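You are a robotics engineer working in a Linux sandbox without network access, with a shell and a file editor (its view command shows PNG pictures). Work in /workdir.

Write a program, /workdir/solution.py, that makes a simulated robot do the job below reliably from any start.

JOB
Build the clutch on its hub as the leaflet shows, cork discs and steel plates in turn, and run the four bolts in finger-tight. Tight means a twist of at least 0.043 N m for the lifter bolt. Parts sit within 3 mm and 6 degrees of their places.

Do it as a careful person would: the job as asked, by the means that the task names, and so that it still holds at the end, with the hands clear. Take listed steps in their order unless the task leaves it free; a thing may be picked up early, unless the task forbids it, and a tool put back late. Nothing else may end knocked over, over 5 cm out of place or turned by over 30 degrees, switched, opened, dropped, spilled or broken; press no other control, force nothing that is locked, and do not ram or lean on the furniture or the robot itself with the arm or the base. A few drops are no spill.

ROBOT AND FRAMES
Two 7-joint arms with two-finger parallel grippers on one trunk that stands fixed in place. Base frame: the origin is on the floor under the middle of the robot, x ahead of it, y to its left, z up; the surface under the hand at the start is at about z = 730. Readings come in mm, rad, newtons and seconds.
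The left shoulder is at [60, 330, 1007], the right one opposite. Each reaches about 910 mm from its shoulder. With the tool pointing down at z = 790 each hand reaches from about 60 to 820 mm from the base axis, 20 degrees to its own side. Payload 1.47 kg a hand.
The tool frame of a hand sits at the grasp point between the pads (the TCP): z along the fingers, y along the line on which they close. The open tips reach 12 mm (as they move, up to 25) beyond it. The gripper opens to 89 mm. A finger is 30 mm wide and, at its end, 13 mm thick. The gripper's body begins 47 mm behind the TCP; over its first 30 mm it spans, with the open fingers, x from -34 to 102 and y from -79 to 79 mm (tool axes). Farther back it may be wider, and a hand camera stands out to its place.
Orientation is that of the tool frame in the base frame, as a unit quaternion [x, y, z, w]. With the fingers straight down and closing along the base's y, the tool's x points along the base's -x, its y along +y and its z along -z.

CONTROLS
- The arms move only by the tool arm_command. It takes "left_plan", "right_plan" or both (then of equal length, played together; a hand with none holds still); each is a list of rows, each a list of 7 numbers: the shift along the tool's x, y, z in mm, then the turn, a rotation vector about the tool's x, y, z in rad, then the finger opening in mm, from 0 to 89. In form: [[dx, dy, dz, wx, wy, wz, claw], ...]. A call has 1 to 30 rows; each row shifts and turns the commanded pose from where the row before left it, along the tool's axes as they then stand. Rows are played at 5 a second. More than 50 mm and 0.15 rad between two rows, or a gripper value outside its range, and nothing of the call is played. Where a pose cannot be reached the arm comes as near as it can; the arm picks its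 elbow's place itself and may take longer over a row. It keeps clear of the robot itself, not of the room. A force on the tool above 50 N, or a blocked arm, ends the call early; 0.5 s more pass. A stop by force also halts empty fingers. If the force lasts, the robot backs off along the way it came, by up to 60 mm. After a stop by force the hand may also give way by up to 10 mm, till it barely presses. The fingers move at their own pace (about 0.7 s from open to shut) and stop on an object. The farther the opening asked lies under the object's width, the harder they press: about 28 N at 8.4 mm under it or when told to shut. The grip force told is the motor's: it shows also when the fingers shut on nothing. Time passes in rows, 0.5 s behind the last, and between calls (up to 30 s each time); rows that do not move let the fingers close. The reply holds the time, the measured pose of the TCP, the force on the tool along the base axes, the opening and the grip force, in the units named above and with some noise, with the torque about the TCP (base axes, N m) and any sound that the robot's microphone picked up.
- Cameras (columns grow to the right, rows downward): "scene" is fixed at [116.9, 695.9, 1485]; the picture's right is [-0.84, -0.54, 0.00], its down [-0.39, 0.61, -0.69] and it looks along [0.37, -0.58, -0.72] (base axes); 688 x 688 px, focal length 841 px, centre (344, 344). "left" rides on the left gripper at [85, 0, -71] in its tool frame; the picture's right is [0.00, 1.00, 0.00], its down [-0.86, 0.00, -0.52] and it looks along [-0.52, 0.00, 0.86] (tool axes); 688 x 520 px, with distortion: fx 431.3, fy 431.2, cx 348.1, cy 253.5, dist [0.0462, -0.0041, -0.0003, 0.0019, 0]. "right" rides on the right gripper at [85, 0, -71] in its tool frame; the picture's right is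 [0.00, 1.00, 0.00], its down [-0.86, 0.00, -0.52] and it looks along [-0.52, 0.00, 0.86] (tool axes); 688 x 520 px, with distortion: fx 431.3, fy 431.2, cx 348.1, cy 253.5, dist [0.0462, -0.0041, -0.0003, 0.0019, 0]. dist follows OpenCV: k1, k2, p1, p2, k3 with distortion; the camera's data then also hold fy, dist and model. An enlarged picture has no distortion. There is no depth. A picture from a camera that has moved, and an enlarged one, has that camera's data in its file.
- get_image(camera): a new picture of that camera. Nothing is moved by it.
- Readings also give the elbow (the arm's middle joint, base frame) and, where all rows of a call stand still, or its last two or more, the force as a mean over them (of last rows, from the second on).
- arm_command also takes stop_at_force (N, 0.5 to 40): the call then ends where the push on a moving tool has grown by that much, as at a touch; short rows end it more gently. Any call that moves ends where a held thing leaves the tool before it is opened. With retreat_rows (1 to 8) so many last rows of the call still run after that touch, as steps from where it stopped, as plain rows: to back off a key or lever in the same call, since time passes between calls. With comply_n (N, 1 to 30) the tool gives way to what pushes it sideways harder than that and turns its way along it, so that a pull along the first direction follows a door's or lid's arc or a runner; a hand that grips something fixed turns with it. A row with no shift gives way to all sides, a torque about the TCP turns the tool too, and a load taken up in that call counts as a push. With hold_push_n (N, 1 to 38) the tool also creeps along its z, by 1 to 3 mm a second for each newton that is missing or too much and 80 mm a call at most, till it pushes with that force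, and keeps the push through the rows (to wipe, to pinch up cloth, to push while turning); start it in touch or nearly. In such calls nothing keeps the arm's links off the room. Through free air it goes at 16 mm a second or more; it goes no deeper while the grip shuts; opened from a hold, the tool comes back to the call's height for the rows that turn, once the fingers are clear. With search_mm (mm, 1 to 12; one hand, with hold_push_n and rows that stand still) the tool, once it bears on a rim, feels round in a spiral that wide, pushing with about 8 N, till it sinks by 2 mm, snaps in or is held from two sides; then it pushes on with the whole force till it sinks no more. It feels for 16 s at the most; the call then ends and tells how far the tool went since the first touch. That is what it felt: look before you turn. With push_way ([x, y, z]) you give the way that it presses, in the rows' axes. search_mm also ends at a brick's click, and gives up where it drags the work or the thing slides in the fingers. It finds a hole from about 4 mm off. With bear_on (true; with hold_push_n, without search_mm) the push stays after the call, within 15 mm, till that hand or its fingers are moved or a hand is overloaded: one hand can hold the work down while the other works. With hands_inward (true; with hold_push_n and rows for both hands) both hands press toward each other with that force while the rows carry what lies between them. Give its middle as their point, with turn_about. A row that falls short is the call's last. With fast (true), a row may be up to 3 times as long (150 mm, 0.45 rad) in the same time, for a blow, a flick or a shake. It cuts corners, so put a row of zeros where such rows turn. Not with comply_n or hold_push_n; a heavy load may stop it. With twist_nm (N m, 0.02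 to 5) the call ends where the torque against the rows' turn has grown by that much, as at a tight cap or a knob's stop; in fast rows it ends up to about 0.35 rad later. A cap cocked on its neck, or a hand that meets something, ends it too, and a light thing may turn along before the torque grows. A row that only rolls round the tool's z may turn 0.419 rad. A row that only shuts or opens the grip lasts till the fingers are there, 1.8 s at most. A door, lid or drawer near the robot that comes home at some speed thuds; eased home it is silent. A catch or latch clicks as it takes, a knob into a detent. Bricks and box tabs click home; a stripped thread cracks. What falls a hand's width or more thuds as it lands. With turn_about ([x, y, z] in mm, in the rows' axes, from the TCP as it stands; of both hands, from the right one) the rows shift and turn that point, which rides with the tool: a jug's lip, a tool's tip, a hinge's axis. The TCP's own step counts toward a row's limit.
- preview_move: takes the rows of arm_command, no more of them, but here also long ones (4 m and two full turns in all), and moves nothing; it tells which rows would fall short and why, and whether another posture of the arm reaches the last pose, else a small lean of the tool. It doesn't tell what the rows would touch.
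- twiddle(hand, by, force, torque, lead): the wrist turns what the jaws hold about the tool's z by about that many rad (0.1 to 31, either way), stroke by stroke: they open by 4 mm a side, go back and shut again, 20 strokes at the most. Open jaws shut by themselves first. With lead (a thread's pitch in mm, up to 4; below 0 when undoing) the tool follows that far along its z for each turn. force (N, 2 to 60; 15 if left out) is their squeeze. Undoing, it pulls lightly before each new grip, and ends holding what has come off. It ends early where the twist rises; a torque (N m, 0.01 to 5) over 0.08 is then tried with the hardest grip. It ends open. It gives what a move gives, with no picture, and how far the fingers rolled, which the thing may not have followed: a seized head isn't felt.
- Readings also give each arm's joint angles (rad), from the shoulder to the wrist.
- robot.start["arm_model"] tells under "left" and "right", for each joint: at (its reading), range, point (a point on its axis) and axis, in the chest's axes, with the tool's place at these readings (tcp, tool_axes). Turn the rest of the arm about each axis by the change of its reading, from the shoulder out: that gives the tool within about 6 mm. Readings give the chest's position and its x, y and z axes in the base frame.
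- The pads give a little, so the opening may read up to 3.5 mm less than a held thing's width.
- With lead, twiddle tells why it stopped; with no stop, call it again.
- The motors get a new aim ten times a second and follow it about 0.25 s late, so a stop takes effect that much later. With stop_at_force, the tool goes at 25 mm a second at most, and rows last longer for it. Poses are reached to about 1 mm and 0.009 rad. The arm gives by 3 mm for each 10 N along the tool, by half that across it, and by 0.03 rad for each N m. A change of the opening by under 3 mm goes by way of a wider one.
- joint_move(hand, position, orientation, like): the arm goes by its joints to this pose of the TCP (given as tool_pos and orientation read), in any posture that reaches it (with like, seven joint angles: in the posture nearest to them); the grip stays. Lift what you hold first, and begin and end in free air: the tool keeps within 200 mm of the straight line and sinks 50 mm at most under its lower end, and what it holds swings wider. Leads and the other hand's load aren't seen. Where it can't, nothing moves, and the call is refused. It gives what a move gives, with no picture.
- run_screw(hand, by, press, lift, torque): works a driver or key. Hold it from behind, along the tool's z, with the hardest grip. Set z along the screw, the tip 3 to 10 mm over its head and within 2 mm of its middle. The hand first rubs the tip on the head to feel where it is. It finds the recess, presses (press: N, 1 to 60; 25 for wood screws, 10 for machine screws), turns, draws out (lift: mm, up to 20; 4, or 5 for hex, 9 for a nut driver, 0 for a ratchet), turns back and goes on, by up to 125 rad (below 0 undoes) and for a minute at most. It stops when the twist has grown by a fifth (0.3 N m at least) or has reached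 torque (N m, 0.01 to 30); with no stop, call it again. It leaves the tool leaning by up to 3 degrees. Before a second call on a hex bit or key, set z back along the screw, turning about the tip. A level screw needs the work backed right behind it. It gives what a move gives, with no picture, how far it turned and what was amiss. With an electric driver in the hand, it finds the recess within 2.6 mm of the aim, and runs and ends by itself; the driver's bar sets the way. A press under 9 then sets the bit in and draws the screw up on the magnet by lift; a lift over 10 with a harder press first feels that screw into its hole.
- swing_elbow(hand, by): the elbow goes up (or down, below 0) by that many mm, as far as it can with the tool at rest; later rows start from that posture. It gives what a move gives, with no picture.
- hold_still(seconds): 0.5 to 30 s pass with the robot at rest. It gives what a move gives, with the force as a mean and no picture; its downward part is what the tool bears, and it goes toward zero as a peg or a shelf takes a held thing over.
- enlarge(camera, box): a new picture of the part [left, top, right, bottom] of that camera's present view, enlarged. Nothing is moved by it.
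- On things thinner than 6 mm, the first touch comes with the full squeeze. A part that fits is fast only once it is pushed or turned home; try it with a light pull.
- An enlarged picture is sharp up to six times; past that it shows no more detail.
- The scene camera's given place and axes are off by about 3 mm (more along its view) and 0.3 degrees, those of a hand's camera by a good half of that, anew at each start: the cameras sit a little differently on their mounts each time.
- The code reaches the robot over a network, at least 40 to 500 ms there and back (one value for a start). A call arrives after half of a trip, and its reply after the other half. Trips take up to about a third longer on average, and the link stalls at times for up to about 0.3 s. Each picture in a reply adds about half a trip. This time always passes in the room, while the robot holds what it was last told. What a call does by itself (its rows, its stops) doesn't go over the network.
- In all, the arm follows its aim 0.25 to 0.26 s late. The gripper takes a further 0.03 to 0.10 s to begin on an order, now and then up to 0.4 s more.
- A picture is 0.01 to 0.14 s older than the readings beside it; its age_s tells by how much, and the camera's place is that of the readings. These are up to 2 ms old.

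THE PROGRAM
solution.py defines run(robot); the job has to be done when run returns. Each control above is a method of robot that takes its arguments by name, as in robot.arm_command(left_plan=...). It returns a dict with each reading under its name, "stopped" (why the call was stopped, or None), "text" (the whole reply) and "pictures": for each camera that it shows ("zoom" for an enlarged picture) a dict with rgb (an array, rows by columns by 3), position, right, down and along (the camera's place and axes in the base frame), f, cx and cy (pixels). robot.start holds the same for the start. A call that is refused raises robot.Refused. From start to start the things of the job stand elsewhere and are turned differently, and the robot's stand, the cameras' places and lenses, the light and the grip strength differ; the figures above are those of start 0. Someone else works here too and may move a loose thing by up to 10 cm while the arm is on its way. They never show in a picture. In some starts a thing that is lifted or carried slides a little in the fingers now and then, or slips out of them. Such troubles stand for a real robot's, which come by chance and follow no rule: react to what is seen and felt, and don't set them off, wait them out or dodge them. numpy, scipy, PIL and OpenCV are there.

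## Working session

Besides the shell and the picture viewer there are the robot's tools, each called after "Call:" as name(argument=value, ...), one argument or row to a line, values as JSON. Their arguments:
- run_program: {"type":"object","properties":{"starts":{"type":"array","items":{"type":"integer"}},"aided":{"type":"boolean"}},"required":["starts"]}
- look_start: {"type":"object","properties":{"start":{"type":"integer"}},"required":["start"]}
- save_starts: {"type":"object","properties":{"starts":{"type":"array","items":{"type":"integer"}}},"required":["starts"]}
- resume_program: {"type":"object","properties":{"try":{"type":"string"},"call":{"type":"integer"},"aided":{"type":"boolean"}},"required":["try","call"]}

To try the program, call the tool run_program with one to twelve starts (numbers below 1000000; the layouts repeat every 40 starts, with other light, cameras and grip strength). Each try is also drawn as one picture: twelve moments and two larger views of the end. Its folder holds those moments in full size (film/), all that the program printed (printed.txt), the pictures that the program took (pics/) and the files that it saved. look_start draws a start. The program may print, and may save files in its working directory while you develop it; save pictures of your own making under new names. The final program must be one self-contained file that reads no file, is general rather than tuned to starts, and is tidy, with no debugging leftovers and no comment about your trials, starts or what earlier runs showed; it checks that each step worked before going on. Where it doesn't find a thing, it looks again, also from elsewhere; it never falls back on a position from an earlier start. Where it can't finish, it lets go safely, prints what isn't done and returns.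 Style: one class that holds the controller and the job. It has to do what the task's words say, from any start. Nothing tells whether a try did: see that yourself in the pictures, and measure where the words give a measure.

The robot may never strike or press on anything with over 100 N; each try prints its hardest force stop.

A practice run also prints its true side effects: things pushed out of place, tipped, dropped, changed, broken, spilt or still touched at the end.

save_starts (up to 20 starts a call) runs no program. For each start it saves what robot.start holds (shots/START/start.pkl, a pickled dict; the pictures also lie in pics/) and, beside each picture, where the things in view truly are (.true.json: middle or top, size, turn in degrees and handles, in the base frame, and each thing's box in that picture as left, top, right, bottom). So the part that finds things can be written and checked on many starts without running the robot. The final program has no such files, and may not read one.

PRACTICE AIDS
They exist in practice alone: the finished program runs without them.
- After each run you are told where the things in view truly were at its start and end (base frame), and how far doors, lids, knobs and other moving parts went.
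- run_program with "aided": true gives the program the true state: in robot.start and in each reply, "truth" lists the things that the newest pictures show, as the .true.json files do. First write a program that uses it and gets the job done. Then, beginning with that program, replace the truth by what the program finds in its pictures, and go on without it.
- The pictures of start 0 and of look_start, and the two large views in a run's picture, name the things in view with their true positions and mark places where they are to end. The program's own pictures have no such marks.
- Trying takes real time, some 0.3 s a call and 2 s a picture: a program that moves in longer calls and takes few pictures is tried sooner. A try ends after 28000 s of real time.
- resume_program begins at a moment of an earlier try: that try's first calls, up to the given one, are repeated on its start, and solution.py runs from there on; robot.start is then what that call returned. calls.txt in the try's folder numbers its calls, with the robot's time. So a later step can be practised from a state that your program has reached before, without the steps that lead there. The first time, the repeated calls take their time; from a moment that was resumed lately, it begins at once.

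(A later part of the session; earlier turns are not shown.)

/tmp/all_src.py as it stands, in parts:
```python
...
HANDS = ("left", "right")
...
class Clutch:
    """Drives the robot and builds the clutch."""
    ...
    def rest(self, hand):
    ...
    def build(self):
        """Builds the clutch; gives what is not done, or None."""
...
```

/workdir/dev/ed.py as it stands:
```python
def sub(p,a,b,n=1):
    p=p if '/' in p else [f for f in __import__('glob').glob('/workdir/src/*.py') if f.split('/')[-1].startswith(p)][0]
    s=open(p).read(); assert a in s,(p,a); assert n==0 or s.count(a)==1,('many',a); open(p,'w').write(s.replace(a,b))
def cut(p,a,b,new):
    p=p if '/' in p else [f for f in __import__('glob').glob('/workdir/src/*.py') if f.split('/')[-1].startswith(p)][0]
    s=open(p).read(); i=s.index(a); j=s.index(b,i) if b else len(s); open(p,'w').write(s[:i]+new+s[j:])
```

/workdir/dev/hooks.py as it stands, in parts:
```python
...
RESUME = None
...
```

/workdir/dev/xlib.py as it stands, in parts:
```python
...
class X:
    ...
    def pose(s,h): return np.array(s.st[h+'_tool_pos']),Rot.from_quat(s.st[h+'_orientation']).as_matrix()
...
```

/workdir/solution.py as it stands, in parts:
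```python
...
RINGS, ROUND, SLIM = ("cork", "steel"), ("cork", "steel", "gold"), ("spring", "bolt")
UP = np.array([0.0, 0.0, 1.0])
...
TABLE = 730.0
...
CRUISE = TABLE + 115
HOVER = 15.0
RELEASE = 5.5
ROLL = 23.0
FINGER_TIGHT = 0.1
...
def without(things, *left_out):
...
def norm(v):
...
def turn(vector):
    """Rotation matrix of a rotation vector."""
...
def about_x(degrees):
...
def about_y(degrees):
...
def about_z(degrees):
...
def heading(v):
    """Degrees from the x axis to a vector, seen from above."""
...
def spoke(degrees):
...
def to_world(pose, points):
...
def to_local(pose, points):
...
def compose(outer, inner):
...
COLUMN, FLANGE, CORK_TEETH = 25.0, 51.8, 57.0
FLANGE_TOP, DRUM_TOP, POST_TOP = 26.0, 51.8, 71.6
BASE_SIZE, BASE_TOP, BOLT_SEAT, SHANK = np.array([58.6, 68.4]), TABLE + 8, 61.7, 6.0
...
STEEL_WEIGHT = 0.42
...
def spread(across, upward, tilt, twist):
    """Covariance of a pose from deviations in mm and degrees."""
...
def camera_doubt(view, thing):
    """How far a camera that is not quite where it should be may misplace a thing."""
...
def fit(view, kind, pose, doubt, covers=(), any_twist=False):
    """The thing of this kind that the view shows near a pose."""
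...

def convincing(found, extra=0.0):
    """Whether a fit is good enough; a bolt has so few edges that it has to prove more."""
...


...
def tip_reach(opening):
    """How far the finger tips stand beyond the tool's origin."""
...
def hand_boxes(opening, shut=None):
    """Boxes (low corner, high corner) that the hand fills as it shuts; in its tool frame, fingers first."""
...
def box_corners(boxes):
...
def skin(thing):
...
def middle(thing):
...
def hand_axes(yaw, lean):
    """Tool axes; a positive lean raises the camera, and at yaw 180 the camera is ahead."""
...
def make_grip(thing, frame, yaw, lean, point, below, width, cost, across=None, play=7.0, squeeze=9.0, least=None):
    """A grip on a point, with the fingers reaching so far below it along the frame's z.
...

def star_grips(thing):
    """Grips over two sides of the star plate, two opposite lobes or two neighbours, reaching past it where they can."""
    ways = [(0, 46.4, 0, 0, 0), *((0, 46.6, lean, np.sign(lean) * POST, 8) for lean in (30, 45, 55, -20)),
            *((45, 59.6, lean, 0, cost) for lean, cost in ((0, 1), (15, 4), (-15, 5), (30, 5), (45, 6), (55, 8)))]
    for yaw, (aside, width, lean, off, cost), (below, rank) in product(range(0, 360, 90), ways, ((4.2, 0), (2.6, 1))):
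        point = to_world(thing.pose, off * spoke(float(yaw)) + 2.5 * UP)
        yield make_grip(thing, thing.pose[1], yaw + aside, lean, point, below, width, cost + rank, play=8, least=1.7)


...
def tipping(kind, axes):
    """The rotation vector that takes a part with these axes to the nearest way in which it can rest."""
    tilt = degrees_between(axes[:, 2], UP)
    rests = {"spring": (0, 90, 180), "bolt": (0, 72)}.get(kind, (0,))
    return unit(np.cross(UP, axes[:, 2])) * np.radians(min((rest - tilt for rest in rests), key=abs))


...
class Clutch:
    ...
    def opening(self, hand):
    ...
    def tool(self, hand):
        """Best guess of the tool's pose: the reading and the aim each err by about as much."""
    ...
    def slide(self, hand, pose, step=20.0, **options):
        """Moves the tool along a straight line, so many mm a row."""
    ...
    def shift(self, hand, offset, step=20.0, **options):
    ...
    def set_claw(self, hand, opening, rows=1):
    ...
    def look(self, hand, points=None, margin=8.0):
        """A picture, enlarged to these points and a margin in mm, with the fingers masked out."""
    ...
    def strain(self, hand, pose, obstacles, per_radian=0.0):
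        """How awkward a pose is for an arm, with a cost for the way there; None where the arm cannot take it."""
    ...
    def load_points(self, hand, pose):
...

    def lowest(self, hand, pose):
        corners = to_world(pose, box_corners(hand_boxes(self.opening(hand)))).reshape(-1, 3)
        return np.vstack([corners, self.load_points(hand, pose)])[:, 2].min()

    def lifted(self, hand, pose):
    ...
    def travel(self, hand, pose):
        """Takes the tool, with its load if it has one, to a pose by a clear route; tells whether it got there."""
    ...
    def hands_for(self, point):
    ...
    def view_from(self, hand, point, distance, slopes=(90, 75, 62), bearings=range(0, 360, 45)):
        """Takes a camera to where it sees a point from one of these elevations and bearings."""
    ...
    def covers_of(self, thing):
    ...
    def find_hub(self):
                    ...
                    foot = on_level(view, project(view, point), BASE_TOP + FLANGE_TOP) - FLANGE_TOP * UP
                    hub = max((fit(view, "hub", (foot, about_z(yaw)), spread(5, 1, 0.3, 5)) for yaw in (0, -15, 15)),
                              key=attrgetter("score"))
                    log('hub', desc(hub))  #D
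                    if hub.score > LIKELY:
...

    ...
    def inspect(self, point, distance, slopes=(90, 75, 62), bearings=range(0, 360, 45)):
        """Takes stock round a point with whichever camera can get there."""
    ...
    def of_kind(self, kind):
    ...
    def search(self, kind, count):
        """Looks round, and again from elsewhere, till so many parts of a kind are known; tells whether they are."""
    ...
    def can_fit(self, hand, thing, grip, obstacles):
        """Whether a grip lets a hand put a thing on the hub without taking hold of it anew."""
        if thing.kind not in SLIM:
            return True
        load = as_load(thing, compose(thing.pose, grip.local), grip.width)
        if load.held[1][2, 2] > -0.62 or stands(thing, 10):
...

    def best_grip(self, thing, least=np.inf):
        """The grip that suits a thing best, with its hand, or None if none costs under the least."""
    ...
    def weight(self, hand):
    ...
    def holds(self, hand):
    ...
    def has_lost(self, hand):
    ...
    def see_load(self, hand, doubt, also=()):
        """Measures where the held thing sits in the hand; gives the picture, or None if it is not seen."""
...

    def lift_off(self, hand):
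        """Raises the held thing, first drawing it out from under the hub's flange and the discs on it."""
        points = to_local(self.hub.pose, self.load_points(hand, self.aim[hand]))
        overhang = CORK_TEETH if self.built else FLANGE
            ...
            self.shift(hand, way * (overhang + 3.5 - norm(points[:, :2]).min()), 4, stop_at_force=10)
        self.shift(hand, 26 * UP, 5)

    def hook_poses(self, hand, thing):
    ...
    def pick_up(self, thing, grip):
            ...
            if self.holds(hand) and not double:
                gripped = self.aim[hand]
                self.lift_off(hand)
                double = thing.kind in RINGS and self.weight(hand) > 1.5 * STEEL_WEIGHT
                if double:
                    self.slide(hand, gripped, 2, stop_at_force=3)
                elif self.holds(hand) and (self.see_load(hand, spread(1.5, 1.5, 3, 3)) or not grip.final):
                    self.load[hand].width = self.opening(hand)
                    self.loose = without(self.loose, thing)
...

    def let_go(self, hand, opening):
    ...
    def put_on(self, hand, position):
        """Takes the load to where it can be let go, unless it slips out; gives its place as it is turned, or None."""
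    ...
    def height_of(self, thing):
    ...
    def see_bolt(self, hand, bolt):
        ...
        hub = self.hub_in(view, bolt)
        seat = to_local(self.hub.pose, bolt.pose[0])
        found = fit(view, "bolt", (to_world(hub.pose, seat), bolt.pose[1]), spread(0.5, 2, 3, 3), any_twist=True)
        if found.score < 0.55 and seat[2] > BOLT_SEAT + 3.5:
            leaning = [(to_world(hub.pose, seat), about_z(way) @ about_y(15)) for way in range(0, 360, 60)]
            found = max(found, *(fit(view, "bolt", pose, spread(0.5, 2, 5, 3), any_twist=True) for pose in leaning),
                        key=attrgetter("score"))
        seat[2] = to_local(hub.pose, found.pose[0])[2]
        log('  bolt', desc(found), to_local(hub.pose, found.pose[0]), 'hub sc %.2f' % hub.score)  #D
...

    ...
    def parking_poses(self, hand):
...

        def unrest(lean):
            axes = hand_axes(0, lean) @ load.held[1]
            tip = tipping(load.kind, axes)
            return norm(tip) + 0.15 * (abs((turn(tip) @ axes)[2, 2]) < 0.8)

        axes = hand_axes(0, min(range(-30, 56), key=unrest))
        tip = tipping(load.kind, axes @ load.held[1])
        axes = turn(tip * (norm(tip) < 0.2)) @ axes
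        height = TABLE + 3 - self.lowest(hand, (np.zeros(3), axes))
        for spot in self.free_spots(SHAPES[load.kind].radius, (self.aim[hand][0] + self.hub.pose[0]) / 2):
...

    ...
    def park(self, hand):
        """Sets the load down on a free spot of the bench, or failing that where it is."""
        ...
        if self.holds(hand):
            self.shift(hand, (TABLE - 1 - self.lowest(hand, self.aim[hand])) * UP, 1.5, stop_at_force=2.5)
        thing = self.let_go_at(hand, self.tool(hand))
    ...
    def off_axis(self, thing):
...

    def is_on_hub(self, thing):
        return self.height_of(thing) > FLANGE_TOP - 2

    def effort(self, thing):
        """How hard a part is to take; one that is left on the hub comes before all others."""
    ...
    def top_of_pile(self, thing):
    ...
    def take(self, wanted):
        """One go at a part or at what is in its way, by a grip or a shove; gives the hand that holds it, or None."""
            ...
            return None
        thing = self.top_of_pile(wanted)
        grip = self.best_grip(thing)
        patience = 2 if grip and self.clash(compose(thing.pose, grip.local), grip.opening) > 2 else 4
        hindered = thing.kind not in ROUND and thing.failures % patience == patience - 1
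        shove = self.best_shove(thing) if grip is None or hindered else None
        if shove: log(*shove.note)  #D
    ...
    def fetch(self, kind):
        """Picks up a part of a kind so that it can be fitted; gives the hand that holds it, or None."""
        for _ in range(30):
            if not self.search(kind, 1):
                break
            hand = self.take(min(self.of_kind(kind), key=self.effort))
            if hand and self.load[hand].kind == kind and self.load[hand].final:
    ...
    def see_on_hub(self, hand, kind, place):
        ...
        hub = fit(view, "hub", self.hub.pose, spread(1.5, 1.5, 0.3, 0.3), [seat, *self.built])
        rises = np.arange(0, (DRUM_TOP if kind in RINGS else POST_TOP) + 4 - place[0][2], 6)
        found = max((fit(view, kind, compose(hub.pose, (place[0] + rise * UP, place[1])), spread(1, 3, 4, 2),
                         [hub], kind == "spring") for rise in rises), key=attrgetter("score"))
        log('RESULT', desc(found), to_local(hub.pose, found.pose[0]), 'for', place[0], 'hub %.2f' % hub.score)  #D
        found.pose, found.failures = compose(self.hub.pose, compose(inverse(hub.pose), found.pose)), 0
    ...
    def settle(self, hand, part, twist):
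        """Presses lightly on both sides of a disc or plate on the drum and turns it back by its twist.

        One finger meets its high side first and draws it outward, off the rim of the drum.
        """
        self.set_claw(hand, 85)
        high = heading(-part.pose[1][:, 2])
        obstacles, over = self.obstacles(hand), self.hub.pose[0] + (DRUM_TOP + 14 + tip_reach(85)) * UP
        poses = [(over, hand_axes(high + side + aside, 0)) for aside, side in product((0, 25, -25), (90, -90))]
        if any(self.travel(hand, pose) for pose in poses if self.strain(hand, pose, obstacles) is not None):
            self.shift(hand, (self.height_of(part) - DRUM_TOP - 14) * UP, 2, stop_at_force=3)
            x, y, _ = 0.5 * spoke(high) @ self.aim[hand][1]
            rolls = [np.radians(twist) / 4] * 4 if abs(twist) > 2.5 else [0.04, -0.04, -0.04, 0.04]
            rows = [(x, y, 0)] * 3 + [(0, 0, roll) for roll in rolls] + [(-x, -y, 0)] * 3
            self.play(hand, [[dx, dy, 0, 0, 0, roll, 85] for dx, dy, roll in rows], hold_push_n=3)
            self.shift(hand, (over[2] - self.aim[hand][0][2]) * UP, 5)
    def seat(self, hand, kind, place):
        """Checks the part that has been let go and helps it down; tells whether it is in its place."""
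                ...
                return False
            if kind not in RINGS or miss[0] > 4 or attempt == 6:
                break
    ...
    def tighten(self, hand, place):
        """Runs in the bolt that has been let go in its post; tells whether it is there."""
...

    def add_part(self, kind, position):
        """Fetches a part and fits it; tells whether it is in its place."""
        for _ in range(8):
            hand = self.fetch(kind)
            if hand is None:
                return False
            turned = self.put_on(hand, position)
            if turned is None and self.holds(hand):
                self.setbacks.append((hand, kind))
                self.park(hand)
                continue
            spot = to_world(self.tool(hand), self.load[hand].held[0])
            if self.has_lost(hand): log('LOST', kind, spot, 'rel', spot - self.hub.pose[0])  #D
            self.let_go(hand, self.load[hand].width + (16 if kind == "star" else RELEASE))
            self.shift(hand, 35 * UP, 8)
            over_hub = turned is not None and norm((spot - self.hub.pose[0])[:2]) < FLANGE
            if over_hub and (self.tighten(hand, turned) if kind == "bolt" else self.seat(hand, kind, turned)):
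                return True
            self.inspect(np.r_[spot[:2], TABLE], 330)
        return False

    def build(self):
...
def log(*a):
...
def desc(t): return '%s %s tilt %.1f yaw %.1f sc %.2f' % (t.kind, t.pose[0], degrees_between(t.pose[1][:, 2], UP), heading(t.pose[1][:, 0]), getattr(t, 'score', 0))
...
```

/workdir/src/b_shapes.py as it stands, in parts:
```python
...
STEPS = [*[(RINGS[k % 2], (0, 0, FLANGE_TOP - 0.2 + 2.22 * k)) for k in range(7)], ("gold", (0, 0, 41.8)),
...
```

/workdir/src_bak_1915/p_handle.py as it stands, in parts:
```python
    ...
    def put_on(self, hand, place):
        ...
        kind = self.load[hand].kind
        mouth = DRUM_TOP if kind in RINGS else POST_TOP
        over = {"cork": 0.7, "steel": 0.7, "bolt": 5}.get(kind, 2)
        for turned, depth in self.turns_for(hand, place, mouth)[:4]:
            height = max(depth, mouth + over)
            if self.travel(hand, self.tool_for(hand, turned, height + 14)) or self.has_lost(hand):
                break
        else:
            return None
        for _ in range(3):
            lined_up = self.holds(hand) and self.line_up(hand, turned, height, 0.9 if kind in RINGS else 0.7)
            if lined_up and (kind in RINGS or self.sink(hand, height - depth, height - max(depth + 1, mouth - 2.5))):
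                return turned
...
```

```bash
cd /workdir/dev; timeout 100 python3 -u - <<'EOF'
from ed import *
# bolt
sub('p_handle','''        seat = to_local(self.hub.pose, bolt.pose[0])
        found = fit(view, "bolt", (to_world(hub.pose, seat), bolt.pose[1]), spread(0.5, 2, 3, 3), any_twist=True)
        if found.score < 0.55 and seat[2] > BOLT_SEAT + 3.5:
            leaning = [(to_world(hub.pose, seat), about_z(way) @ about_y(15)) for way in range(0, 360, 60)]
            found = max(found, *(fit(view, "bolt", pose, spread(0.5, 2, 5, 3), any_twist=True) for pose in leaning),
                        key=attrgetter("score"))
''','''        seat, upright = to_local(self.hub.pose, bolt.pose[0]), about_z(heading(bolt.pose[1][:, 0]))
        found = fit(view, "bolt", (to_world(hub.pose, seat), upright), spread(0.5, 2, 3, 3), any_twist=True)
        if found.score < 0.55 and seat[2] > BOLT_SEAT + 3.5:
            poses = [(to_world(hub.pose, seat), about_z(way) @ about_y(15)) for way in range(0, 360, 60)]
            leaning = best_fit(view, "bolt", poses, spread(0.5, 2, 5, 3), any_twist=True)
            found = leaning if leaning.score > found.score + 0.1 else found
''')
sub('c_fit','''def convincing(found''','''def best_fit(view, kind, poses, doubt, covers=(), any_twist=False):
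    return max((fit(view, kind, pose, doubt, covers, any_twist) for pose in poses), key=attrgetter("score"))


def convincing(found''')
sub('o_find','''                    hub = max((fit(view, "hub", (foot, about_z(yaw)), spread(5, 1, 0.3, 5)) for yaw in (0, -15, 15)),
                              key=attrgetter("score"))
''','''                    hub = best_fit(view, "hub", [(foot, about_z(yaw)) for yaw in (0, -15, 15)], spread(5, 1, 0.3, 5))
''')
sub('p_handle','''    def lift_off(self, hand):
        """Raises the held thing, first drawing it out from under the hub's flange and the discs on it."""
''','''    def lift_off(self, hand, thing):
        """Raises a held thing, first drawing it out from under the hub's flange; tells whether it came free."""
''')
sub('p_handle','''        self.shift(hand, 26 * UP, 5)
''','''        light_pull = {"stop_at_force": 12} if self.is_on_hub(thing) else {}
        return self.shift(hand, 26 * UP, 5, **light_pull) and self.holds(hand)
''')
sub('p_handle','''                gripped = self.aim[hand]
                self.lift_off(hand)
                double = thing.kind in RINGS and self.weight(hand) > 1.5 * STEEL_WEIGHT
                if double:
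                    self.slide(hand, gripped, 2, stop_at_force=3)
                elif self.holds(hand) and (self.see_load(hand, spread(1.5, 1.5, 3, 3)) or not grip.final):
''','''                gripped = self.aim[hand]
                lifted = self.lift_off(hand, thing)
                double = lifted and thing.kind in RINGS and self.weight(hand) > 1.5 * STEEL_WEIGHT
                if double:
                    self.slide(hand, gripped, 2, stop_at_force=3)
                elif lifted and self.holds(hand) and (self.see_load(hand, spread(1.5, 1.5, 3, 3)) or not grip.final):
''')
# stuck on hub
sub('q_job','''    def effort(self, thing):''','''    def stuck_on_hub(self, kind):
        """The parts of a kind that seemed to sit badly on the hub, but do not come off it."""
        return [thing for thing in self.of_kind(kind) if self.is_on_hub(thing) and thing.failures > 2]

    def effort(self, thing):''')
sub('q_job','''            if not self.search(kind, 1):
                break
            hand = self.take(''','''            if self.stuck_on_hub(kind) or not self.search(kind, 1):
                break
            hand = self.take(''')
sub('q_job','''    def add_part(self, kind, position):
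        """Fetches a part and fits it; tells whether it is in its place."""
        for _ in range(8):
            hand = self.fetch(kind)
            if hand is None:
                return False
            turned = self.put_on(hand, position)
            if turned is None and self.holds(hand):
                self.setbacks.append((hand, kind))
                self.park(hand)
                continue
            spot = to_world(self.tool(hand), self.load[hand].held[0])
            if self.has_lost(hand): log('LOST', kind, spot, 'rel', spot - self.hub.pose[0])  #D
            self.let_go(hand, self.load[hand].width + (16 if kind == "star" else RELEASE))
            self.shift(hand, 35 * UP, 8)
            over_hub = turned is not None and norm((spot - self.hub.pose[0])[:2]) < FLANGE
            if over_hub and (self.tighten(hand, turned) if kind == "bolt" else self.seat(hand, kind, turned)):
                return True
            self.inspect(np.r_[spot[:2], TABLE], 330)
        return False
''','''    def secure(self, hand, kind, place):
        return self.tighten(hand, place) if kind == "bolt" else self.seat(hand, kind, place)

    def deliver(self, hand, position):
        """One go at fitting the load; tells whether it is in its place."""
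        kind, turned = self.load[hand].kind, self.put_on(hand, position)
        if turned is None and self.holds(hand):
            self.setbacks.append((hand, kind))
            self.park(hand)
            return False
        spot = to_world(self.tool(hand), self.load[hand].held[0])
        if self.has_lost(hand): log('LOST', kind, spot, 'rel', spot - self.hub.pose[0])  #D
        self.let_go(hand, self.load[hand].width + (16 if kind == "star" else RELEASE))
        self.shift(hand, 35 * UP, 8)
        over_hub = turned is not None and norm((spot - self.hub.pose[0])[:2]) < FLANGE
        if over_hub and self.secure(hand, kind, turned):
            return True
        self.inspect(np.r_[spot[:2], TABLE], 330)
        return False

    def add_part(self, kind, position):
        """Fetches a part and fits it; tells whether it is in its place."""
        for _ in range(10):
            hand, stuck = self.fetch(kind), self.stuck_on_hub(kind)
            self.loose = without(self.loose, *stuck)
            if hand:
                done = self.deliver(hand, position)
            elif stuck:
                log('STUCK ON HUB', desc(stuck[0]))  #D
                done = self.secure(self.hands_for(self.hub.pose[0])[0], kind, (np.array(position), np.eye(3)))
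            else:
                return False
            if done:
                return True
        return False
''')
# hung ring
sub('q_job','''        rises = np.arange(0, (DRUM_TOP if kind in RINGS else POST_TOP) + 4 - place[0][2], 6)
        found = max((fit(view, kind, compose(hub.pose, (place[0] + rise * UP, place[1])), spread(1, 3, 4, 2),
                         [hub], kind == "spring") for rise in rises), key=attrgetter("score"))
''','''        mouth = DRUM_TOP if kind in RINGS else POST_TOP
        level = [(place[0] + rise * UP, place[1]) for rise in np.arange(0, mouth + 4 - place[0][2], 6)]
        level += [overturned(place)] * (kind == "star")
        found = best_fit(view, kind, [compose(hub.pose, pose) for pose in level], spread(1, 3, 4, 2), [hub],
                         kind == "spring")
        if found.score < 0.55 and kind != "spring":
            askew = [compose(hub.pose, (8 * way + (mouth - tilt / 2.3) * UP, turn(np.radians(tilt) * np.cross(UP, way))))
                     for way in spoke(np.arange(0.0, 360, 45)) for tilt in (14, 0)]
            hung = best_fit(view, kind, askew, spread(2.5, 2.5, 5, 3), [hub], True)
            found = hung if hung.score > found.score + 0.1 else found
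''')
sub('q_job','''        """Presses lightly on both sides of a disc or plate on the drum and turns it back by its twist.

        One finger meets its high side first and draws it outward, off the rim of the drum.
        """
        self.set_claw(hand, 85)
        high = heading(-part.pose[1][:, 2])
        obstacles, over = self.obstacles(hand), self.hub.pose[0] + (DRUM_TOP + 14 + tip_reach(85)) * UP
        poses = [(over, hand_axes(high + side + aside, 0)) for aside, side in product((0, 25, -25), (90, -90))]
        if any(self.travel(hand, pose) for pose in poses if self.strain(hand, pose, obstacles) is not None):
            self.shift(hand, (self.height_of(part) - DRUM_TOP - 14) * UP, 2, stop_at_force=3)
            x, y, _ = 0.5 * spoke(high) @ self.aim[hand][1]
            rolls = [np.radians(twist) / 4] * 4 if abs(twist) > 2.5 else [0.04, -0.04, -0.04, 0.04]
            rows = [(x, y, 0)] * 3 + [(0, 0, roll) for roll in rolls] + [(-x, -y, 0)] * 3
''','''        """Presses lightly on both sides of a disc or plate on the drum, centres it and turns it back by its twist.

        One finger meets its high side first and draws it outward, off the rim of the drum.
        """
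        self.set_claw(hand, 85)
        astray = (part.pose[0] - self.hub.pose[0]) * [1, 1, 0] * (self.off_axis(part) > 4)
        high = heading(-astray if astray.any() else -part.pose[1][:, 2])
        obstacles, over = self.obstacles(hand), self.hub.pose[0] + astray + (POST_TOP + tip_reach(85)) * UP
        poses = [(over, hand_axes(high + side + aside, 0)) for aside, side in product((0, 25, -25), (90, -90))]
        if any(self.travel(hand, pose) for pose in poses if self.strain(hand, pose, obstacles) is not None):
            self.shift(hand, (self.height_of(part) - POST_TOP) * UP, 2, stop_at_force=3)
            x, y, _ = 0.5 * spoke(high) @ self.aim[hand][1]
            rolls = [np.radians(twist) / 4] * 4 if abs(twist) > 2.5 else [0.04, -0.04, -0.04, 0.04]
            rows = [(0, 0, 0)] * 4 * int(astray.any()) + [(2 * x, 2 * y, 0)] * min(16, round(norm(astray)))
            rows += [(x, y, 0)] * 3 + [(0, 0, roll) for roll in rolls] + [(-x, -y, 0)] * 3
''')
sub('q_job','''            if kind not in RINGS or miss[0] > 4 or attempt == 6:''','''            if kind not in RINGS or miss[0] > 16 or attempt == 6:''')
# star
sub('e_room','''def star_grips(thing):
    """Grips over two sides of the star plate, two opposite lobes or two neighbours, reaching past it where they can."""
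''','''def overturned(pose):
    """The pose of a star plate that lies in the same place with its other side up."""
    return compose(pose, (5 * UP, about_x(180)))


def is_overturned(kind, axes):
    return kind == "star" and axes[2, 2] < 0


def star_grips(thing):
    """Grips over two sides of the star plate, two opposite lobes or two neighbours, reaching past it where they can.

    Those from far behind let it be turned over.
    """
    wrong_way_up = is_overturned(thing.kind, thing.pose[1])
    face = overturned(thing.pose) if wrong_way_up else thing.pose
''')
sub('e_room','''        point = to_world(thing.pose, off * spoke(float(yaw)) + 2.5 * UP)
        yield make_grip(thing, thing.pose[1], yaw + aside, lean, point, below, width, cost + rank, play=8, least=1.7)
''','''        point = to_world(face, off * spoke(float(yaw)) + 2.5 * UP)
        cost = cost / 4 + min(12, (55 - lean) / 2) if wrong_way_up else cost
        yield make_grip(thing, face[1], yaw + aside, lean, point, below, width, cost + rank, play=8, least=1.7)
''')
sub('e_room','''"bolt": (0, 72)}''','''"bolt": (0, 72), "star": (0, 180)}''')
sub('p_handle','''        if thing.kind not in SLIM:
            return True
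        load = as_load''','''        if thing.kind not in SLIM:
            return not is_overturned(thing.kind, thing.pose[1])
        load = as_load''')
sub('n_travel','''    def lowest(self, hand, pose):
        corners = to_world(pose, box_corners(hand_boxes(self.opening(hand)))).reshape(-1, 3)
        return np.vstack([corners, self.load_points(hand, pose)])[:, 2].min()
''','''    def lowest(self, hand, pose, spare=0.0):
        """The least height of the fingers, the load, and the hand's body with so much to spare."""
        heights = to_world(pose, box_corners(hand_boxes(self.opening(hand))))[..., 2]
        return min(heights[:4].min(), heights[4:].min() - spare, *self.load_points(hand, pose)[:, 2])
''')
sub('q_job','''            tip = tipping(load.kind, axes)
            return norm(tip) + 0.15 * (abs((turn(tip) @ axes)[2, 2]) < 0.8)

        axes = hand_axes(0, min(range(-30, 56), key=unrest))
''','''            tip = tipping(load.kind, axes)
            return norm(tip) + 0.15 * (abs((turn(tip) @ axes)[2, 2]) < 0.8) + 2 * is_overturned(load.kind, turn(tip) @ axes)

        axes = hand_axes(0, min(range(-55 if load.kind == "star" else -30, 56), key=unrest))
''')
sub('q_job','''self.lowest(hand, (np.zeros(3), axes))''','''self.lowest(hand, (np.zeros(3), axes), BODY_SPARE)''')
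sub('q_job','''            self.shift(hand, (TABLE - 1 - self.lowest(hand, self.aim[hand])) * UP, 1.5, stop_at_force=2.5)''',
'''            self.shift(hand, (TABLE - 1 - self.lowest(hand, self.aim[hand], BODY_SPARE)) * UP, 1.5, stop_at_force=2.5)''')
sub('a_base','''HOVER = 15.0
''','''HOVER = 15.0
BODY_SPARE = 16.0
''')
sub('q_job','''    def is_on_hub(self, thing):''','''    def see_side_up(self, star):
        """Looks at the star plate at a slant, which shows whether the boss of its bearing is up, as it has to be."""
        away = heading(middle(star) - self.hub.pose[0])
        for hand in self.hands_for(middle(star)):
            if self.view_from(hand, middle(star), 200, (52, 60), away + np.array([0, 45, -45, 90, -90, 180])):
                view = self.look(hand, skin(star))
                found = best_fit(view, "star", (star.pose, overturned(star.pose)), star.doubt + camera_doubt(view, star),
                                 self.covers_of(star))
                log('SIDE', desc(found))  #D
                star.pose = found.pose if convincing(found) else star.pose
                return

    def is_on_hub(self, thing):''')
sub('q_job','''        thing = self.top_of_pile(wanted)
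        grip = self.best_grip(thing)
''','''        thing = self.top_of_pile(wanted)
        if thing.kind == "star":
            self.see_side_up(thing)
        grip = self.best_grip(thing)
''')
EOF
cd ..; python3 dev/build.py final; awk 'length>120 {print FILENAME": "FNR": "length}' solution.py; cat dev/x5.py; cat dev/build.py
```

```text
2344 lines
solution.py: 1916: 124
solution.py: 2128: 121
solution.py: 2205: 121
WALL = 900
def run(robot):
    c = Clutch(robot)
    for k in range(3):
        h = c.fetch('steel')
        log('FETCHED', h)
        if not h: break
        c.park(h)
        c.loose = c.loose[:-1]
import glob,sys,re
src=''.join(open(f).read() for f in sorted(glob.glob('/workdir/src/*.py')))
if sys.argv[1:]==['final']:
    src=''.join(l for l in src.splitlines(True) if not l.rstrip().endswith('#D'))
else:
    src+=open('/workdir/dev/hooks.py').read()
    for a in sys.argv[1:]:
        if ':' in a: src=src.replace('RESUME = None','RESUME = (%r, %s)'%tuple(a.split(':')))
        else: src+='\n\n'+open(f'/workdir/dev/{a}.py').read()
open('/workdir/solution.py','w').write(src); compile(src,'solution.py','exec'); print(len(src.splitlines()),'lines')
```

```bash
cd /workdir/dev; timeout 100 python3 -u - <<'EOF'
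from ed import *
sub('q_job','''            return norm(tip) + 0.15 * (abs((turn(tip) @ axes)[2, 2]) < 0.8) + 2 * is_overturned(load.kind, turn(tip) @ axes)
''','''            rest = turn(tip) @ axes
            return norm(tip) + 0.15 * (abs(rest[2, 2]) < 0.8) + 2 * is_overturned(load.kind, rest)
''')
sub('q_job','''                view = self.look(hand, skin(star))
                found = best_fit(view, "star", (star.pose, overturned(star.pose)), star.doubt + camera_doubt(view, star),
                                 self.covers_of(star))
''','''                view, poses = self.look(hand, skin(star)), (star.pose, overturned(star.pose))
                found = best_fit(view, "star", poses, star.doubt + camera_doubt(view, star), self.covers_of(star))
''')
sub('q_job','''            askew = [compose(hub.pose, (8 * way + (mouth - tilt / 2.3) * UP, turn(np.radians(tilt) * np.cross(UP, way))))
                     for way in spoke(np.arange(0.0, 360, 45)) for tilt in (14, 0)]
''','''            askew = [compose(hub.pose, (8 * way + (mouth - 25 * tilt) * UP, turn(tilt * np.cross(UP, way))))
                     for way in spoke(np.arange(0.0, 360, 45)) for tilt in (0.24, 0)]
''')
EOF
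cat hooks.py | head -70; sed -n '196,203p' ../runs/071_start161/calls.txt
```

```text
# ---- development hooks (not part of the final program)
import zlib as _zlib, pickle as _pk, os as _os, time as _time
np.set_printoptions(precision=2, suppress=True, linewidth=200, legacy='1.25')
_LOG = open('log.txt', 'a', buffering=1) if _os.path.basename(_os.getcwd()) not in ('dev', 'workdir') else None
_N = [0, 0]
RESUME = None
LIMIT, WALL, _OVER, _WAIT, _T0 = 3600, 3600, [], {}, _os.times()[4]
def wall(): return _os.times()[4] - _T0
def log(*a):
    print('[%d/%d]' % tuple(_N), *a, file=_LOG)
def desc(t): return '%s %s tilt %.1f yaw %.1f sc %.2f' % (t.kind, t.pose[0], degrees_between(t.pose[1][:, 2], UP), heading(t.pose[1][:, 0]), getattr(t, 'score', 0))
def _hook():
    call, picture, init = Clutch.call, Clutch.picture, Clutch.__init__
    last = [None]
    def call2(self, control, **k):
        self._q = {h: self.joints(h) for h in HANDS}
        if last[0] not in (None, 'enlarge'):
            with open('states.pk', 'ab') as f: _pk.dump((_N[0], _zlib.compress(_pk.dumps({a: b for a, b in self.__dict__.items() if a not in ('robot', 'state', 'views')}), 1)), f)
        if (self.state['t'] > LIMIT or wall() > WALL) and not _OVER:
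            _OVER.append(1); log('TIME LIMIT'); raise self.robot.Refused('time limit of the trial')
        t0 = wall(); r = call(self, control, **k); _N[0] += 1; last[0] = control; _WAIT[control] = round(_WAIT.get(control, 0) + wall() - t0, 1)
        if r.get('stopped'): log(control, 'STOP', r['stopped'].split(';')[0].split('(the readings')[0][:110].replace('the force on the tool changed by as much as was asked', 'touch'))
        for key in r:
            if 'sound' in key or 'heard' in key: log('SOUND', r[key])
        if control == 'joint_move':
            q = np.array(r[k['hand'] + '_joint angles'])
            if abs(q - k['like']).max() > 0.3: log('JOINTS DIFFER', np.degrees(q).round(), 'asked', np.degrees(k['like']).round(), r[k['hand'] + '_tool_pos'], r[k['hand'] + '_elbow'])
        if control == 'twiddle' or 'search_mm' in k: log(' | '.join(l for l in r['text'].split('\n') if not l.startswith(('left', 'right', 'chest', 't:')))[:420])
        return r
    def picture2(self, hand, box=(0, 0, *FRAME)):
        v = picture(self, hand, box); _N[1] += 1
        d = dict(png=cv2.imencode('.jpg', v.rgb[..., ::-1], [1, 97, cv2.IMWRITE_JPEG_SAMPLING_FACTOR, cv2.IMWRITE_JPEG_SAMPLING_FACTOR_444])[1], pose=v.pose, tool=v.tool, focal=v.focal, centre=v.centre, hand=hand, opening=self.opening(hand), n=tuple(_N), aim=self.aim[hand], measured=self.measured(hand), q=self.state[hand + '_joint angles'], truth=self.state.get('truth'))
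        with open('views.pk', 'ab') as f: _pk.dump(d, f)
        return v
    def init2(self, robot):
        if 'arm_model' not in robot.start: robot.start['arm_model'] = _pk.load(open('/workdir/runs/007_start0/arm.pkl', 'rb'))
        extra = 'chest position' not in robot.start
        if extra: robot.start.update(robot.hold_still(seconds=.5))
        init(self, robot)
        if RESUME:
            _N[0] = RESUME[1] + extra; path = '/workdir/runs/%s/states.pk' % RESUME[0]
            if _os.path.exists(path):
                with open(path, 'rb') as f:
                    while True:
                        try: n, d = _pk.load(f)
                        except EOFError: break
                        if n <= RESUME[1]: keep = d
                    self.__dict__.update(_pk.loads(_zlib.decompress(keep) if keep[0] == 0x78 else keep))
                for h in HANDS:
                    if norm(self.aim[h][0] - self.measured(h)[0]) > 3: self.aim[h] = self.measured(h)
    Clutch.call, Clutch.picture, Clutch.__init__ = call2, picture2, init2
_hook()
196 275.8 s enlarge
197 277.1 s arm_command
198 278.8 s arm_command
199 280.6 s joint_move
200 281.9 s arm_command
201 282.0 s enlarge
202 284.0 s joint_move
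203 284.1 s enlarge
```

```bash
cd /workdir; cat > dev/x5.py <<'EOF'
WALL = 900
def flips(c, n):
    real = Clutch.see_side_up
    for k in range(n):
        fake = [1]
        def pretend(self, star):
            real(self, star)
            if fake and star.pose[1][2, 2] > 0:
                star.pose = overturned(star.pose); log('PRETEND')
        park = Clutch.park
        def park2(self, hand):
            if self.load[hand].held is not None and (self.aim[hand][1] @ self.load[hand].held[1])[2, 2] < 0: fake.clear()
            park(self, hand)
        Clutch.see_side_up, Clutch.park = pretend, park2
        h = c.fetch('star')
        Clutch.see_side_up, Clutch.park = real, park
        log('FETCHED', h)
        if not h: break
        c.park(h)
def run(robot):
    c = Clutch(robot)
    if RESUME:
        c.load = dict.fromkeys(HANDS)
        log('SEAT', c.seat('left', 'cork', (np.array(STEPS[2][1]), np.eye(3))))
    else:
        c.follow_leaflet = lambda: None
        c.build()
    flips(c, 2)
EOF
python3 dev/build.py x5 071_start161:200
```

```text
2475 lines
```

Call:
resume_program(
  try="071_start161",
  call=200,
)

```text
start 161: the program ran to its end; ended at 559 s after 206 calls; force stops 0; side effects: none; picture: runs/072_start161/film.png
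truly, at the start (base frame, mm): cork clutch disc middle [495.0, 381.0, 741.0], turned 31.0 degrees; steel clutch plate middle [439.0, -312.0, 739.0], turned -18.0 degrees; cork clutch disc middle [684.0, 368.0, 742.0], turned -111.0 degrees; steel clutch plate middle [727.0, -372.0, 740.0], turned -78.0 degrees; cork clutch disc middle [584.0, 283.0, 743.0], turned -70.0 degrees; steel clutch plate middle [439.0, -233.0, 739.0], turned -51.0 degrees; cork clutch disc middle [706.0, 202.0, 741.0], turned 146.0 degrees; gold pressure plate middle [556.0, -282.0, 749.0], turned -129.0 degrees; blue coil spring middle [611.0, -79.0, 738.0], turned 89.0 degrees; blue coil spring middle [510.0, 15.0, 749.0], turned -20.0 degrees; blue coil spring middle [512.0, 72.0, 741.0], turned 9.0 degrees; blue coil spring middle [765.0, -208.0, 741.0], turned -126.0 degrees; star plate middle [454.0, 157.0, 747.0], turned -179.0 degrees; lifter bolt middle [418.0, -52.0, 741.0], turned 162.0 degrees; lifter bolt middle [555.0, 72.0, 741.0], turned 14.0 degrees; lifter bolt middle [428.0, -89.0, 741.0], turned 87.0 degrees
truly, at the end (base frame, mm): cork clutch disc middle [496.0, 381.0, 741.0], turned 33.0 degrees; steel clutch plate middle [529.0, -25.0, 769.0], turned 59.0 degrees; cork clutch disc middle [687.0, 369.0, 742.0], turned -109.0 degrees; steel clutch plate middle [727.0, -372.0, 740.0], turned -78.0 degrees; cork clutch disc middle [530.0, -25.0, 771.0], turned -148.0 degrees; steel clutch plate middle [439.0, -233.0, 739.0], turned -51.0 degrees; cork clutch disc middle [530.0, -25.0, 766.0], turned 90.0 degrees; gold pressure plate middle [556.0, -282.0, 749.0], turned -129.0 degrees; blue coil spring middle [611.0, -79.0, 738.0], turned 89.0 degrees; blue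 coil spring middle [510.0, 15.0, 749.0], turned -20.0 degrees; blue coil spring middle [512.0, 72.0, 741.0], turned 9.0 degrees; blue coil spring middle [765.0, -208.0, 741.0], turned -126.0 degrees; star plate middle [570.0, 183.0, 739.0], turned -89.0 degrees; lifter bolt middle [418.0, -52.0, 741.0], turned 162.0 degrees; lifter bolt middle [555.0, 72.0, 741.0], turned 14.0 degrees; lifter bolt middle [428.0, -89.0, 741.0], turned 87.0 degrees
```

```bash
cd /workdir; grep -v -E "peaks|  hub|travel|hint (cork|spring|bolt)|again (cork|steel|spring|bolt|gold)" runs/072_start161/log.txt | cut -c1-175
```

```text
[202/1] RESULT cork [533.34 -23.34 783.98] tilt 11.8 yaw -0.9 sc 0.84 [ 3.03  1.12 45.09] for [ 0.    0.   30.24] hub 0.70
[202/1] MISFIT [ 3.23 14.85 11.96 -1.02]
[205/1] arm_command STOP stopped in row 8 (left hand): touch
[210/2] RESULT cork [529.11 -25.57 769.89] tilt 0.8 yaw 1.5 sc 0.67 [-0.43 -0.22 30.78] for [ 0.    0.   30.24] hub 0.67
[210/2] SEAT True
[211/2] inspect left [453.6  156.45 746.57] 250.0 (90, 75, 62)
[215/6]   again star [453.62 156.6  742.48] tilt 0.4 yaw 1.0 sc 0.80 moved [ 0.04  0.16 -0.25]
[217/7] SIDE star [454.29 157.39 742.07] tilt 0.1 yaw 1.4 sc 0.82
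[217/7] PRETEND
[217/7] grip right star cost 12.7 room 13.9 TRANSFER at [454.29 157.39 744.57] tilt 180 below 4.2 width 59.6 clash -6.3 z [ 0.59 -0.56 -0.57]
[222/8]   again star [454.39 156.6  746.46] tilt 179.5 yaw 1.0 sc 0.80 moved [ 0.1  -0.79 -0.62]
[224/9]   again star [454.28 157.04 746.94] tilt 179.5 yaw 1.1 sc 0.78 moved [-0.1   0.45  0.49]
[224/9]   close in [-0.11 -0.1  -0.68] depth 4.9 of 4.2 aside 0.1 push -0.7
[225/9]   shut 58.7 27.9 [-0.9, -0.1, -0.3]
[227/10]   load sc 0.81 slid [ 0.15  0.11  0.24 -0.12  0.08 -0.07] opening 58.7 27.6
[227/10] carry right [545.62 231.26 821.87]
[229/10] PARKED star [534.44 251.15 743.  ] tilt 0.0 yaw 75.1 sc 0.00 z [-0.41  0.71 -0.57] True
[233/10] inspect left [534.44 251.15 746.85] 250.0 (90, 75, 62)
[236/13]   again star [535.3  246.28 744.02] tilt 0.4 yaw 74.1 sc 0.02 moved [ 0.85 -4.87  1.02]
[236/13] GONE star [534.44 251.15 743.  ] tilt 0.0 yaw 75.1 sc 0.00
[237/14]   hint star [566. 190.] proof 0.57 star [566.32 191.89 739.14] tilt 9.9 yaw -113.8 sc 0.59
[237/14] NEW star [566.32 191.89 739.14] tilt 9.9 yaw -113.8 sc 0.59
[238/14] inspect left [534.44 251.15 746.85] 390.0 (90, 75, 62)
[244/20]   again star [567.03 192.27 740.14] tilt 9.6 yaw -113.8 sc 0.59 moved [0.7  0.38 1.  ]
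[245/20] inspect left [567.   191.63 743.94] 250.0 (90, 75, 62)
[249/24]   again star [566.28 191.33 739.34] tilt 9.6 yaw -113.7 sc 0.63 moved [-0.75 -0.94 -0.8 ]
[251/25] SIDE star [566.44 190.48 744.48] tilt 170.5 yaw -114.0 sc 0.78
[251/25] grip left star cost 10.9 room 22.0 TRANSFER at [572.42 204.3  744.3 ] tilt 170 below 4.2 width 46.6 clash -0.3 z [-0.33 -0.64 -0.69]
[255/26]   again star [567.92 190.81 744.25] tilt 170.5 yaw -113.6 sc 0.80 moved [ 1.48  0.33 -0.23]
[257/27]   again star [567.72 189.95 744.05] tilt 170.5 yaw -113.6 sc 0.80 moved [-0.2  -0.87 -0.2 ]
[257/27]   close in [0.45 0.97 0.67] depth 3.7 of 4.2 aside 0.0 push -0.8
[258/27]   shut 46.7 27.7 [0.5, -0.3, 0.2]
[260/28]   load sc 0.83 slid [-0.03  0.09  0.2  -0.13  0.02  0.38] opening 46.7 27.8
[260/28] carry left [562.1  212.19 821.87]
[262/28] PARKED star [561.81 243.   743.  ] tilt 0.0 yaw 90.1 sc 0.00 z [ 0.    0.82 -0.57] True
[266/28] inspect left [561.81 243.   746.85] 250.0 (90, 75, 62)
[268/30]   again star [560.23 238.84 743.99] tilt 1.0 yaw 90.3 sc 0.05 moved [-1.57 -4.16  0.99]
[268/30] GONE star [561.81 243.   743.  ] tilt 0.0 yaw 90.1 sc 0.00
[270/32]   hint star [510. 246.] proof 0.59 star [509.47 245.14 738.06] tilt 7.2 yaw -20.4 sc 0.63
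[270/32] NEW star [509.47 245.14 738.06] tilt 7.2 yaw -20.4 sc 0.63
[271/32] inspect left [561.81 243.   746.85] 390.0 (90, 75, 62)
[278/39]   again star [508.68 244.93 738.09] tilt 7.3 yaw -20.2 sc 0.64 moved [-0.79 -0.21  0.04]
[279/39] inspect left [508.59 245.41 741.91] 250.0 (90, 75, 62)
[282/42]   again star [509.03 244.92 738.52] tilt 6.8 yaw -20.3 sc 0.70 moved [ 0.36 -0.    0.43]
[284/43] SIDE star [509.48 245.05 745.22] tilt 172.5 yaw -20.3 sc 0.80
[284/43] grip right star cost 12.3 room 18.9 TRANSFER at [509.54 244.73 742.74] tilt 173 below 4.2 width 59.6 clash -3.1 z [-0.32  0.67 -0.67]
[288/44]   again star [510.27 245.05 743.63] tilt 172.0 yaw -20.2 sc 0.76 moved [ 0.79 -0.   -1.59]
[290/45]   again star [510.8  245.04 744.07] tilt 172.0 yaw -20.2 sc 0.82 moved [ 0.53 -0.    0.44]
[290/45]   close in [-1.2   0.91 -0.12] depth 4.2 of 4.2 aside 0.7 push -0.1
[291/45]   shut 59.0 27.0 [-0.3, 0.4, 0.2]
[293/46]   load sc 0.83 slid [ 0.1  -0.74  0.6   0.28 -0.08 -0.  ] opening 59.0 27.3
[293/46] carry right [498.81 197.95 821.87]
[295/46] PARKED star [518.86 186.89 743.  ] tilt 0.0 yaw 104.8 sc 0.00 z [ 0.71 -0.41 -0.57] True
[299/46] inspect left [518.86 186.89 746.85] 250.0 (90, 75, 62)
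[302/49]   again star [519.08 185.46 742.85] tilt 0.3 yaw 105.1 sc 0.05 moved [ 0.22 -1.43 -0.15]
[302/49] GONE star [518.86 186.89 743.  ] tilt 0.0 yaw 104.8 sc 0.00
[303/50]   hint star [468. 226.] proof 0.74 star [468.55 223.99 740.38] tilt 16.7 yaw -5.8 sc 0.78
[303/50] NEW star [468.55 223.99 740.38] tilt 16.7 yaw -5.8 sc 0.78
[304/50] inspect left [518.86 186.89 746.85] 390.0 (90, 75, 62)
[309/55]   again star [469.69 223.58 740.66] tilt 17.0 yaw -5.6 sc 0.78 moved [ 1.14 -0.41  0.27]
[310/55] inspect left [469.75 224.7  744.34] 250.0 (90, 75, 62)
[312/57]   again star [470.19 223.38 742.43] tilt 17.1 yaw -5.5 sc 0.77 moved [ 0.5  -0.2   1.77]
[314/58] SIDE star [468.86 224.09 741.69] tilt 17.5 yaw -5.7 sc 0.84
[314/58] grip left star cost 1.0 room 34.6 final at [468.91 224.84 744.07] tilt 18 below 2.6 width 46.4 clash -0.4 z [-0.02 -0.3  -0.95]
[318/59]   again star [468.95 222.65 741.92] tilt 17.8 yaw -5.7 sc 0.84 moved [ 0.09 -1.44  0.23]
[320/60]   again star [470.14 222.62 742.07] tilt 17.9 yaw -5.6 sc 0.84 moved [ 1.19 -0.03  0.15]
[320/60]   close in [-0.07 -0.22  0.62] depth 2.1 of 2.6 aside 0.0 push 1.3
[321/60]   shut 46.8 22.3 [-0.2, 0.6, 0.3]
[323/61]   load sc 0.83 slid [ 0.49  0.03  0.2  -0.2   0.67  0.3 ] opening 46.8 23.0
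[323/61] FETCHED left
[323/61] carry left [481.64 189.4  775.22]
[325/61] arm_command STOP stopped in row 7 (left hand): touch
[325/61] PARKED star [481.7 190.4 742.4] tilt 0.0 yaw -30.5 sc 0.00 z [-0.01 -0.   -1.  ] True
[329/61] inspect left [481.7  190.4  746.25] 250.0 (90, 75, 62)
[333/65]   again star [480.11 191.48 738.78] tilt 8.0 yaw -30.7 sc 0.77 moved [-1.59  1.08 -3.62]
[335/66] SIDE star [480.98 191.42 739.16] tilt 9.1 yaw -30.7 sc 0.84
[335/66] PRETEND
[335/66] grip left star cost 11.6 room 19.6 TRANSFER at [488.6  203.6  743.68] tilt 171 below 4.2 width 46.6 clash -0.1 z [-0.42 -0.6  -0.68]
[339/67]   again star [481.06 190.39 744.18] tilt 171.1 yaw -30.7 sc 0.75 moved [ 0.11 -0.24  0.08]
[341/68]   again star [481.25 191.14 744.05] tilt 171.0 yaw -30.6 sc 0.74 moved [ 0.19  0.75 -0.13]
[341/68]   close in [-0.33 -0.91 -0.07] depth 4.1 of 4.2 aside 0.2 push 0.8
[342/68]   shut 46.4 27.3 [1.3, 0.7, 3.0]
[344/69]   load sc 0.71 slid [ 0.86 -1.29  2.27  3.41 -0.08 -2.64] opening 46.4 27.4
[344/69] carry left [544.87 218.09 821.87]
[346/69] PARKED star [546.03 249.3  743.  ] tilt 0.0 yaw -4.2 sc 0.00 z [-0.    0.82 -0.57] True
[350/69] inspect left [546.03 249.3  746.85] 250.0 (90, 75, 62)
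[353/72]   again star [545.7  239.49 743.96] tilt 1.5 yaw -5.5 sc 0.18 moved [-0.33 -9.82  0.96]
[353/72] GONE star [546.03 249.3  743.  ] tilt 0.0 yaw -4.2 sc 0.00
[355/74]   hint star [562. 234.] proof 0.65 star [562.13 233.65 735.15] tilt 2.9 yaw 28.8 sc 0.67
[355/74] NEW star [562.13 233.65 735.15] tilt 2.9 yaw 28.8 sc 0.67
[356/74] inspect left [562.11 233.85 738.99] 250.0 (90, 75, 62)
[358/76]   again star [562.82 233.88 735.95] tilt 3.1 yaw 28.6 sc 0.71 moved [0.68 0.22 0.8 ]
[360/77] SIDE star [562.37 232.91 745.33] tilt 170.9 yaw 28.5 sc 0.78
[360/77] grip left star cost 10.9 room 20.7 TRANSFER at [562.34 232.51 742.86] tilt 171 below 4.2 width 59.6 clash -3.1 z [ 0.22  0.69 -0.69]
[364/78]   again star [562.65 233.58 745.04] tilt 170.7 yaw 28.5 sc 0.78 moved [ 0.29  0.67 -0.29]
[366/79]   again star [562.57 233.13 744.69] tilt 170.7 yaw 28.3 sc 0.78 moved [-0.08 -0.44 -0.35]
[366/79]   close in [-0.23  0.56  1.22] depth 2.9 of 4.2 aside 0.3 push -1.5
[367/79]   shut 58.6 26.8 [-0.4, 0.5, 2.6]
[369/80]   load sc 0.78 slid [ 0.1  -0.29  0.39  0.14 -0.04  0.09] opening 58.6 27.2
[369/80] carry left [562.56 202.4  821.87]
[371/80] PARKED star [550.24 180.67 743.  ] tilt 0.0 yaw -75.1 sc 0.00 z [-0.41 -0.71 -0.57] True
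[375/80] inspect left [550.24 180.67 746.85] 250.0 (90, 75, 62)
[379/84]   again star [550.01 176.73 742.55] tilt 0.6 yaw -75.8 sc 0.05 moved [-0.23 -3.94 -0.45]
[379/84] GONE star [550.24 180.67 743.  ] tilt 0.0 yaw -75.1 sc 0.00
[380/85]   hint star [570. 228.] proof 0.76 star [568.86 225.78 740.22] tilt 11.0 yaw 18.9 sc 0.78
[380/85] NEW star [568.86 225.78 740.22] tilt 11.0 yaw 18.9 sc 0.78
[381/85] inspect left [550.24 180.67 746.85] 390.0 (90, 75, 62)
[388/92]   again star [568.53 225.06 739.47] tilt 11.4 yaw 18.7 sc 0.76 moved [-0.33 -0.72 -0.74]
[389/92] inspect left [568.58 225.81 743.25] 250.0 (90, 75, 62)
[391/94]   again star [569.41 225.67 739.93] tilt 11.4 yaw 18.8 sc 0.81 moved [0.88 0.62 0.45]
[393/95] SIDE star [569.49 225.76 740.03] tilt 11.6 yaw 18.8 sc 0.84
[393/95] grip left star cost 3.2 room 32.5 final at [569.52 226.27 742.47] tilt 12 below 2.6 width 46.4 clash 0.4 z [-0.01 -0.2  -0.98]
[397/96]   again star [569.96 224.42 740.3 ] tilt 11.5 yaw 18.6 sc 0.83 moved [ 0.47 -1.34  0.28]
[399/97]   again star [569.83 224.94 739.73] tilt 11.5 yaw 18.8 sc 0.83 moved [-0.13  0.52 -0.57]
[399/97]   close in [ 0.24 -0.47 -0.37] depth 3.1 of 2.6 aside 0.1 push -0.3
[400/97]   shut 47.0 24.3 [-0.1, -1.0, 1.7]
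[402/98]   load sc 0.83 slid [-0.76 -0.07  0.56  0.18 -0.2   0.08] opening 47.0 24.4
[402/98] FETCHED left
[402/98] carry left [570.13 182.86 774.7 ]
[404/98] arm_command STOP stopped in row 7 (left hand): touch
[404/98] PARKED star [569.04 183.24 741.56] tilt 0.0 yaw 0.3 sc 0.00 z [-0.01 -0.   -1.  ] True
```

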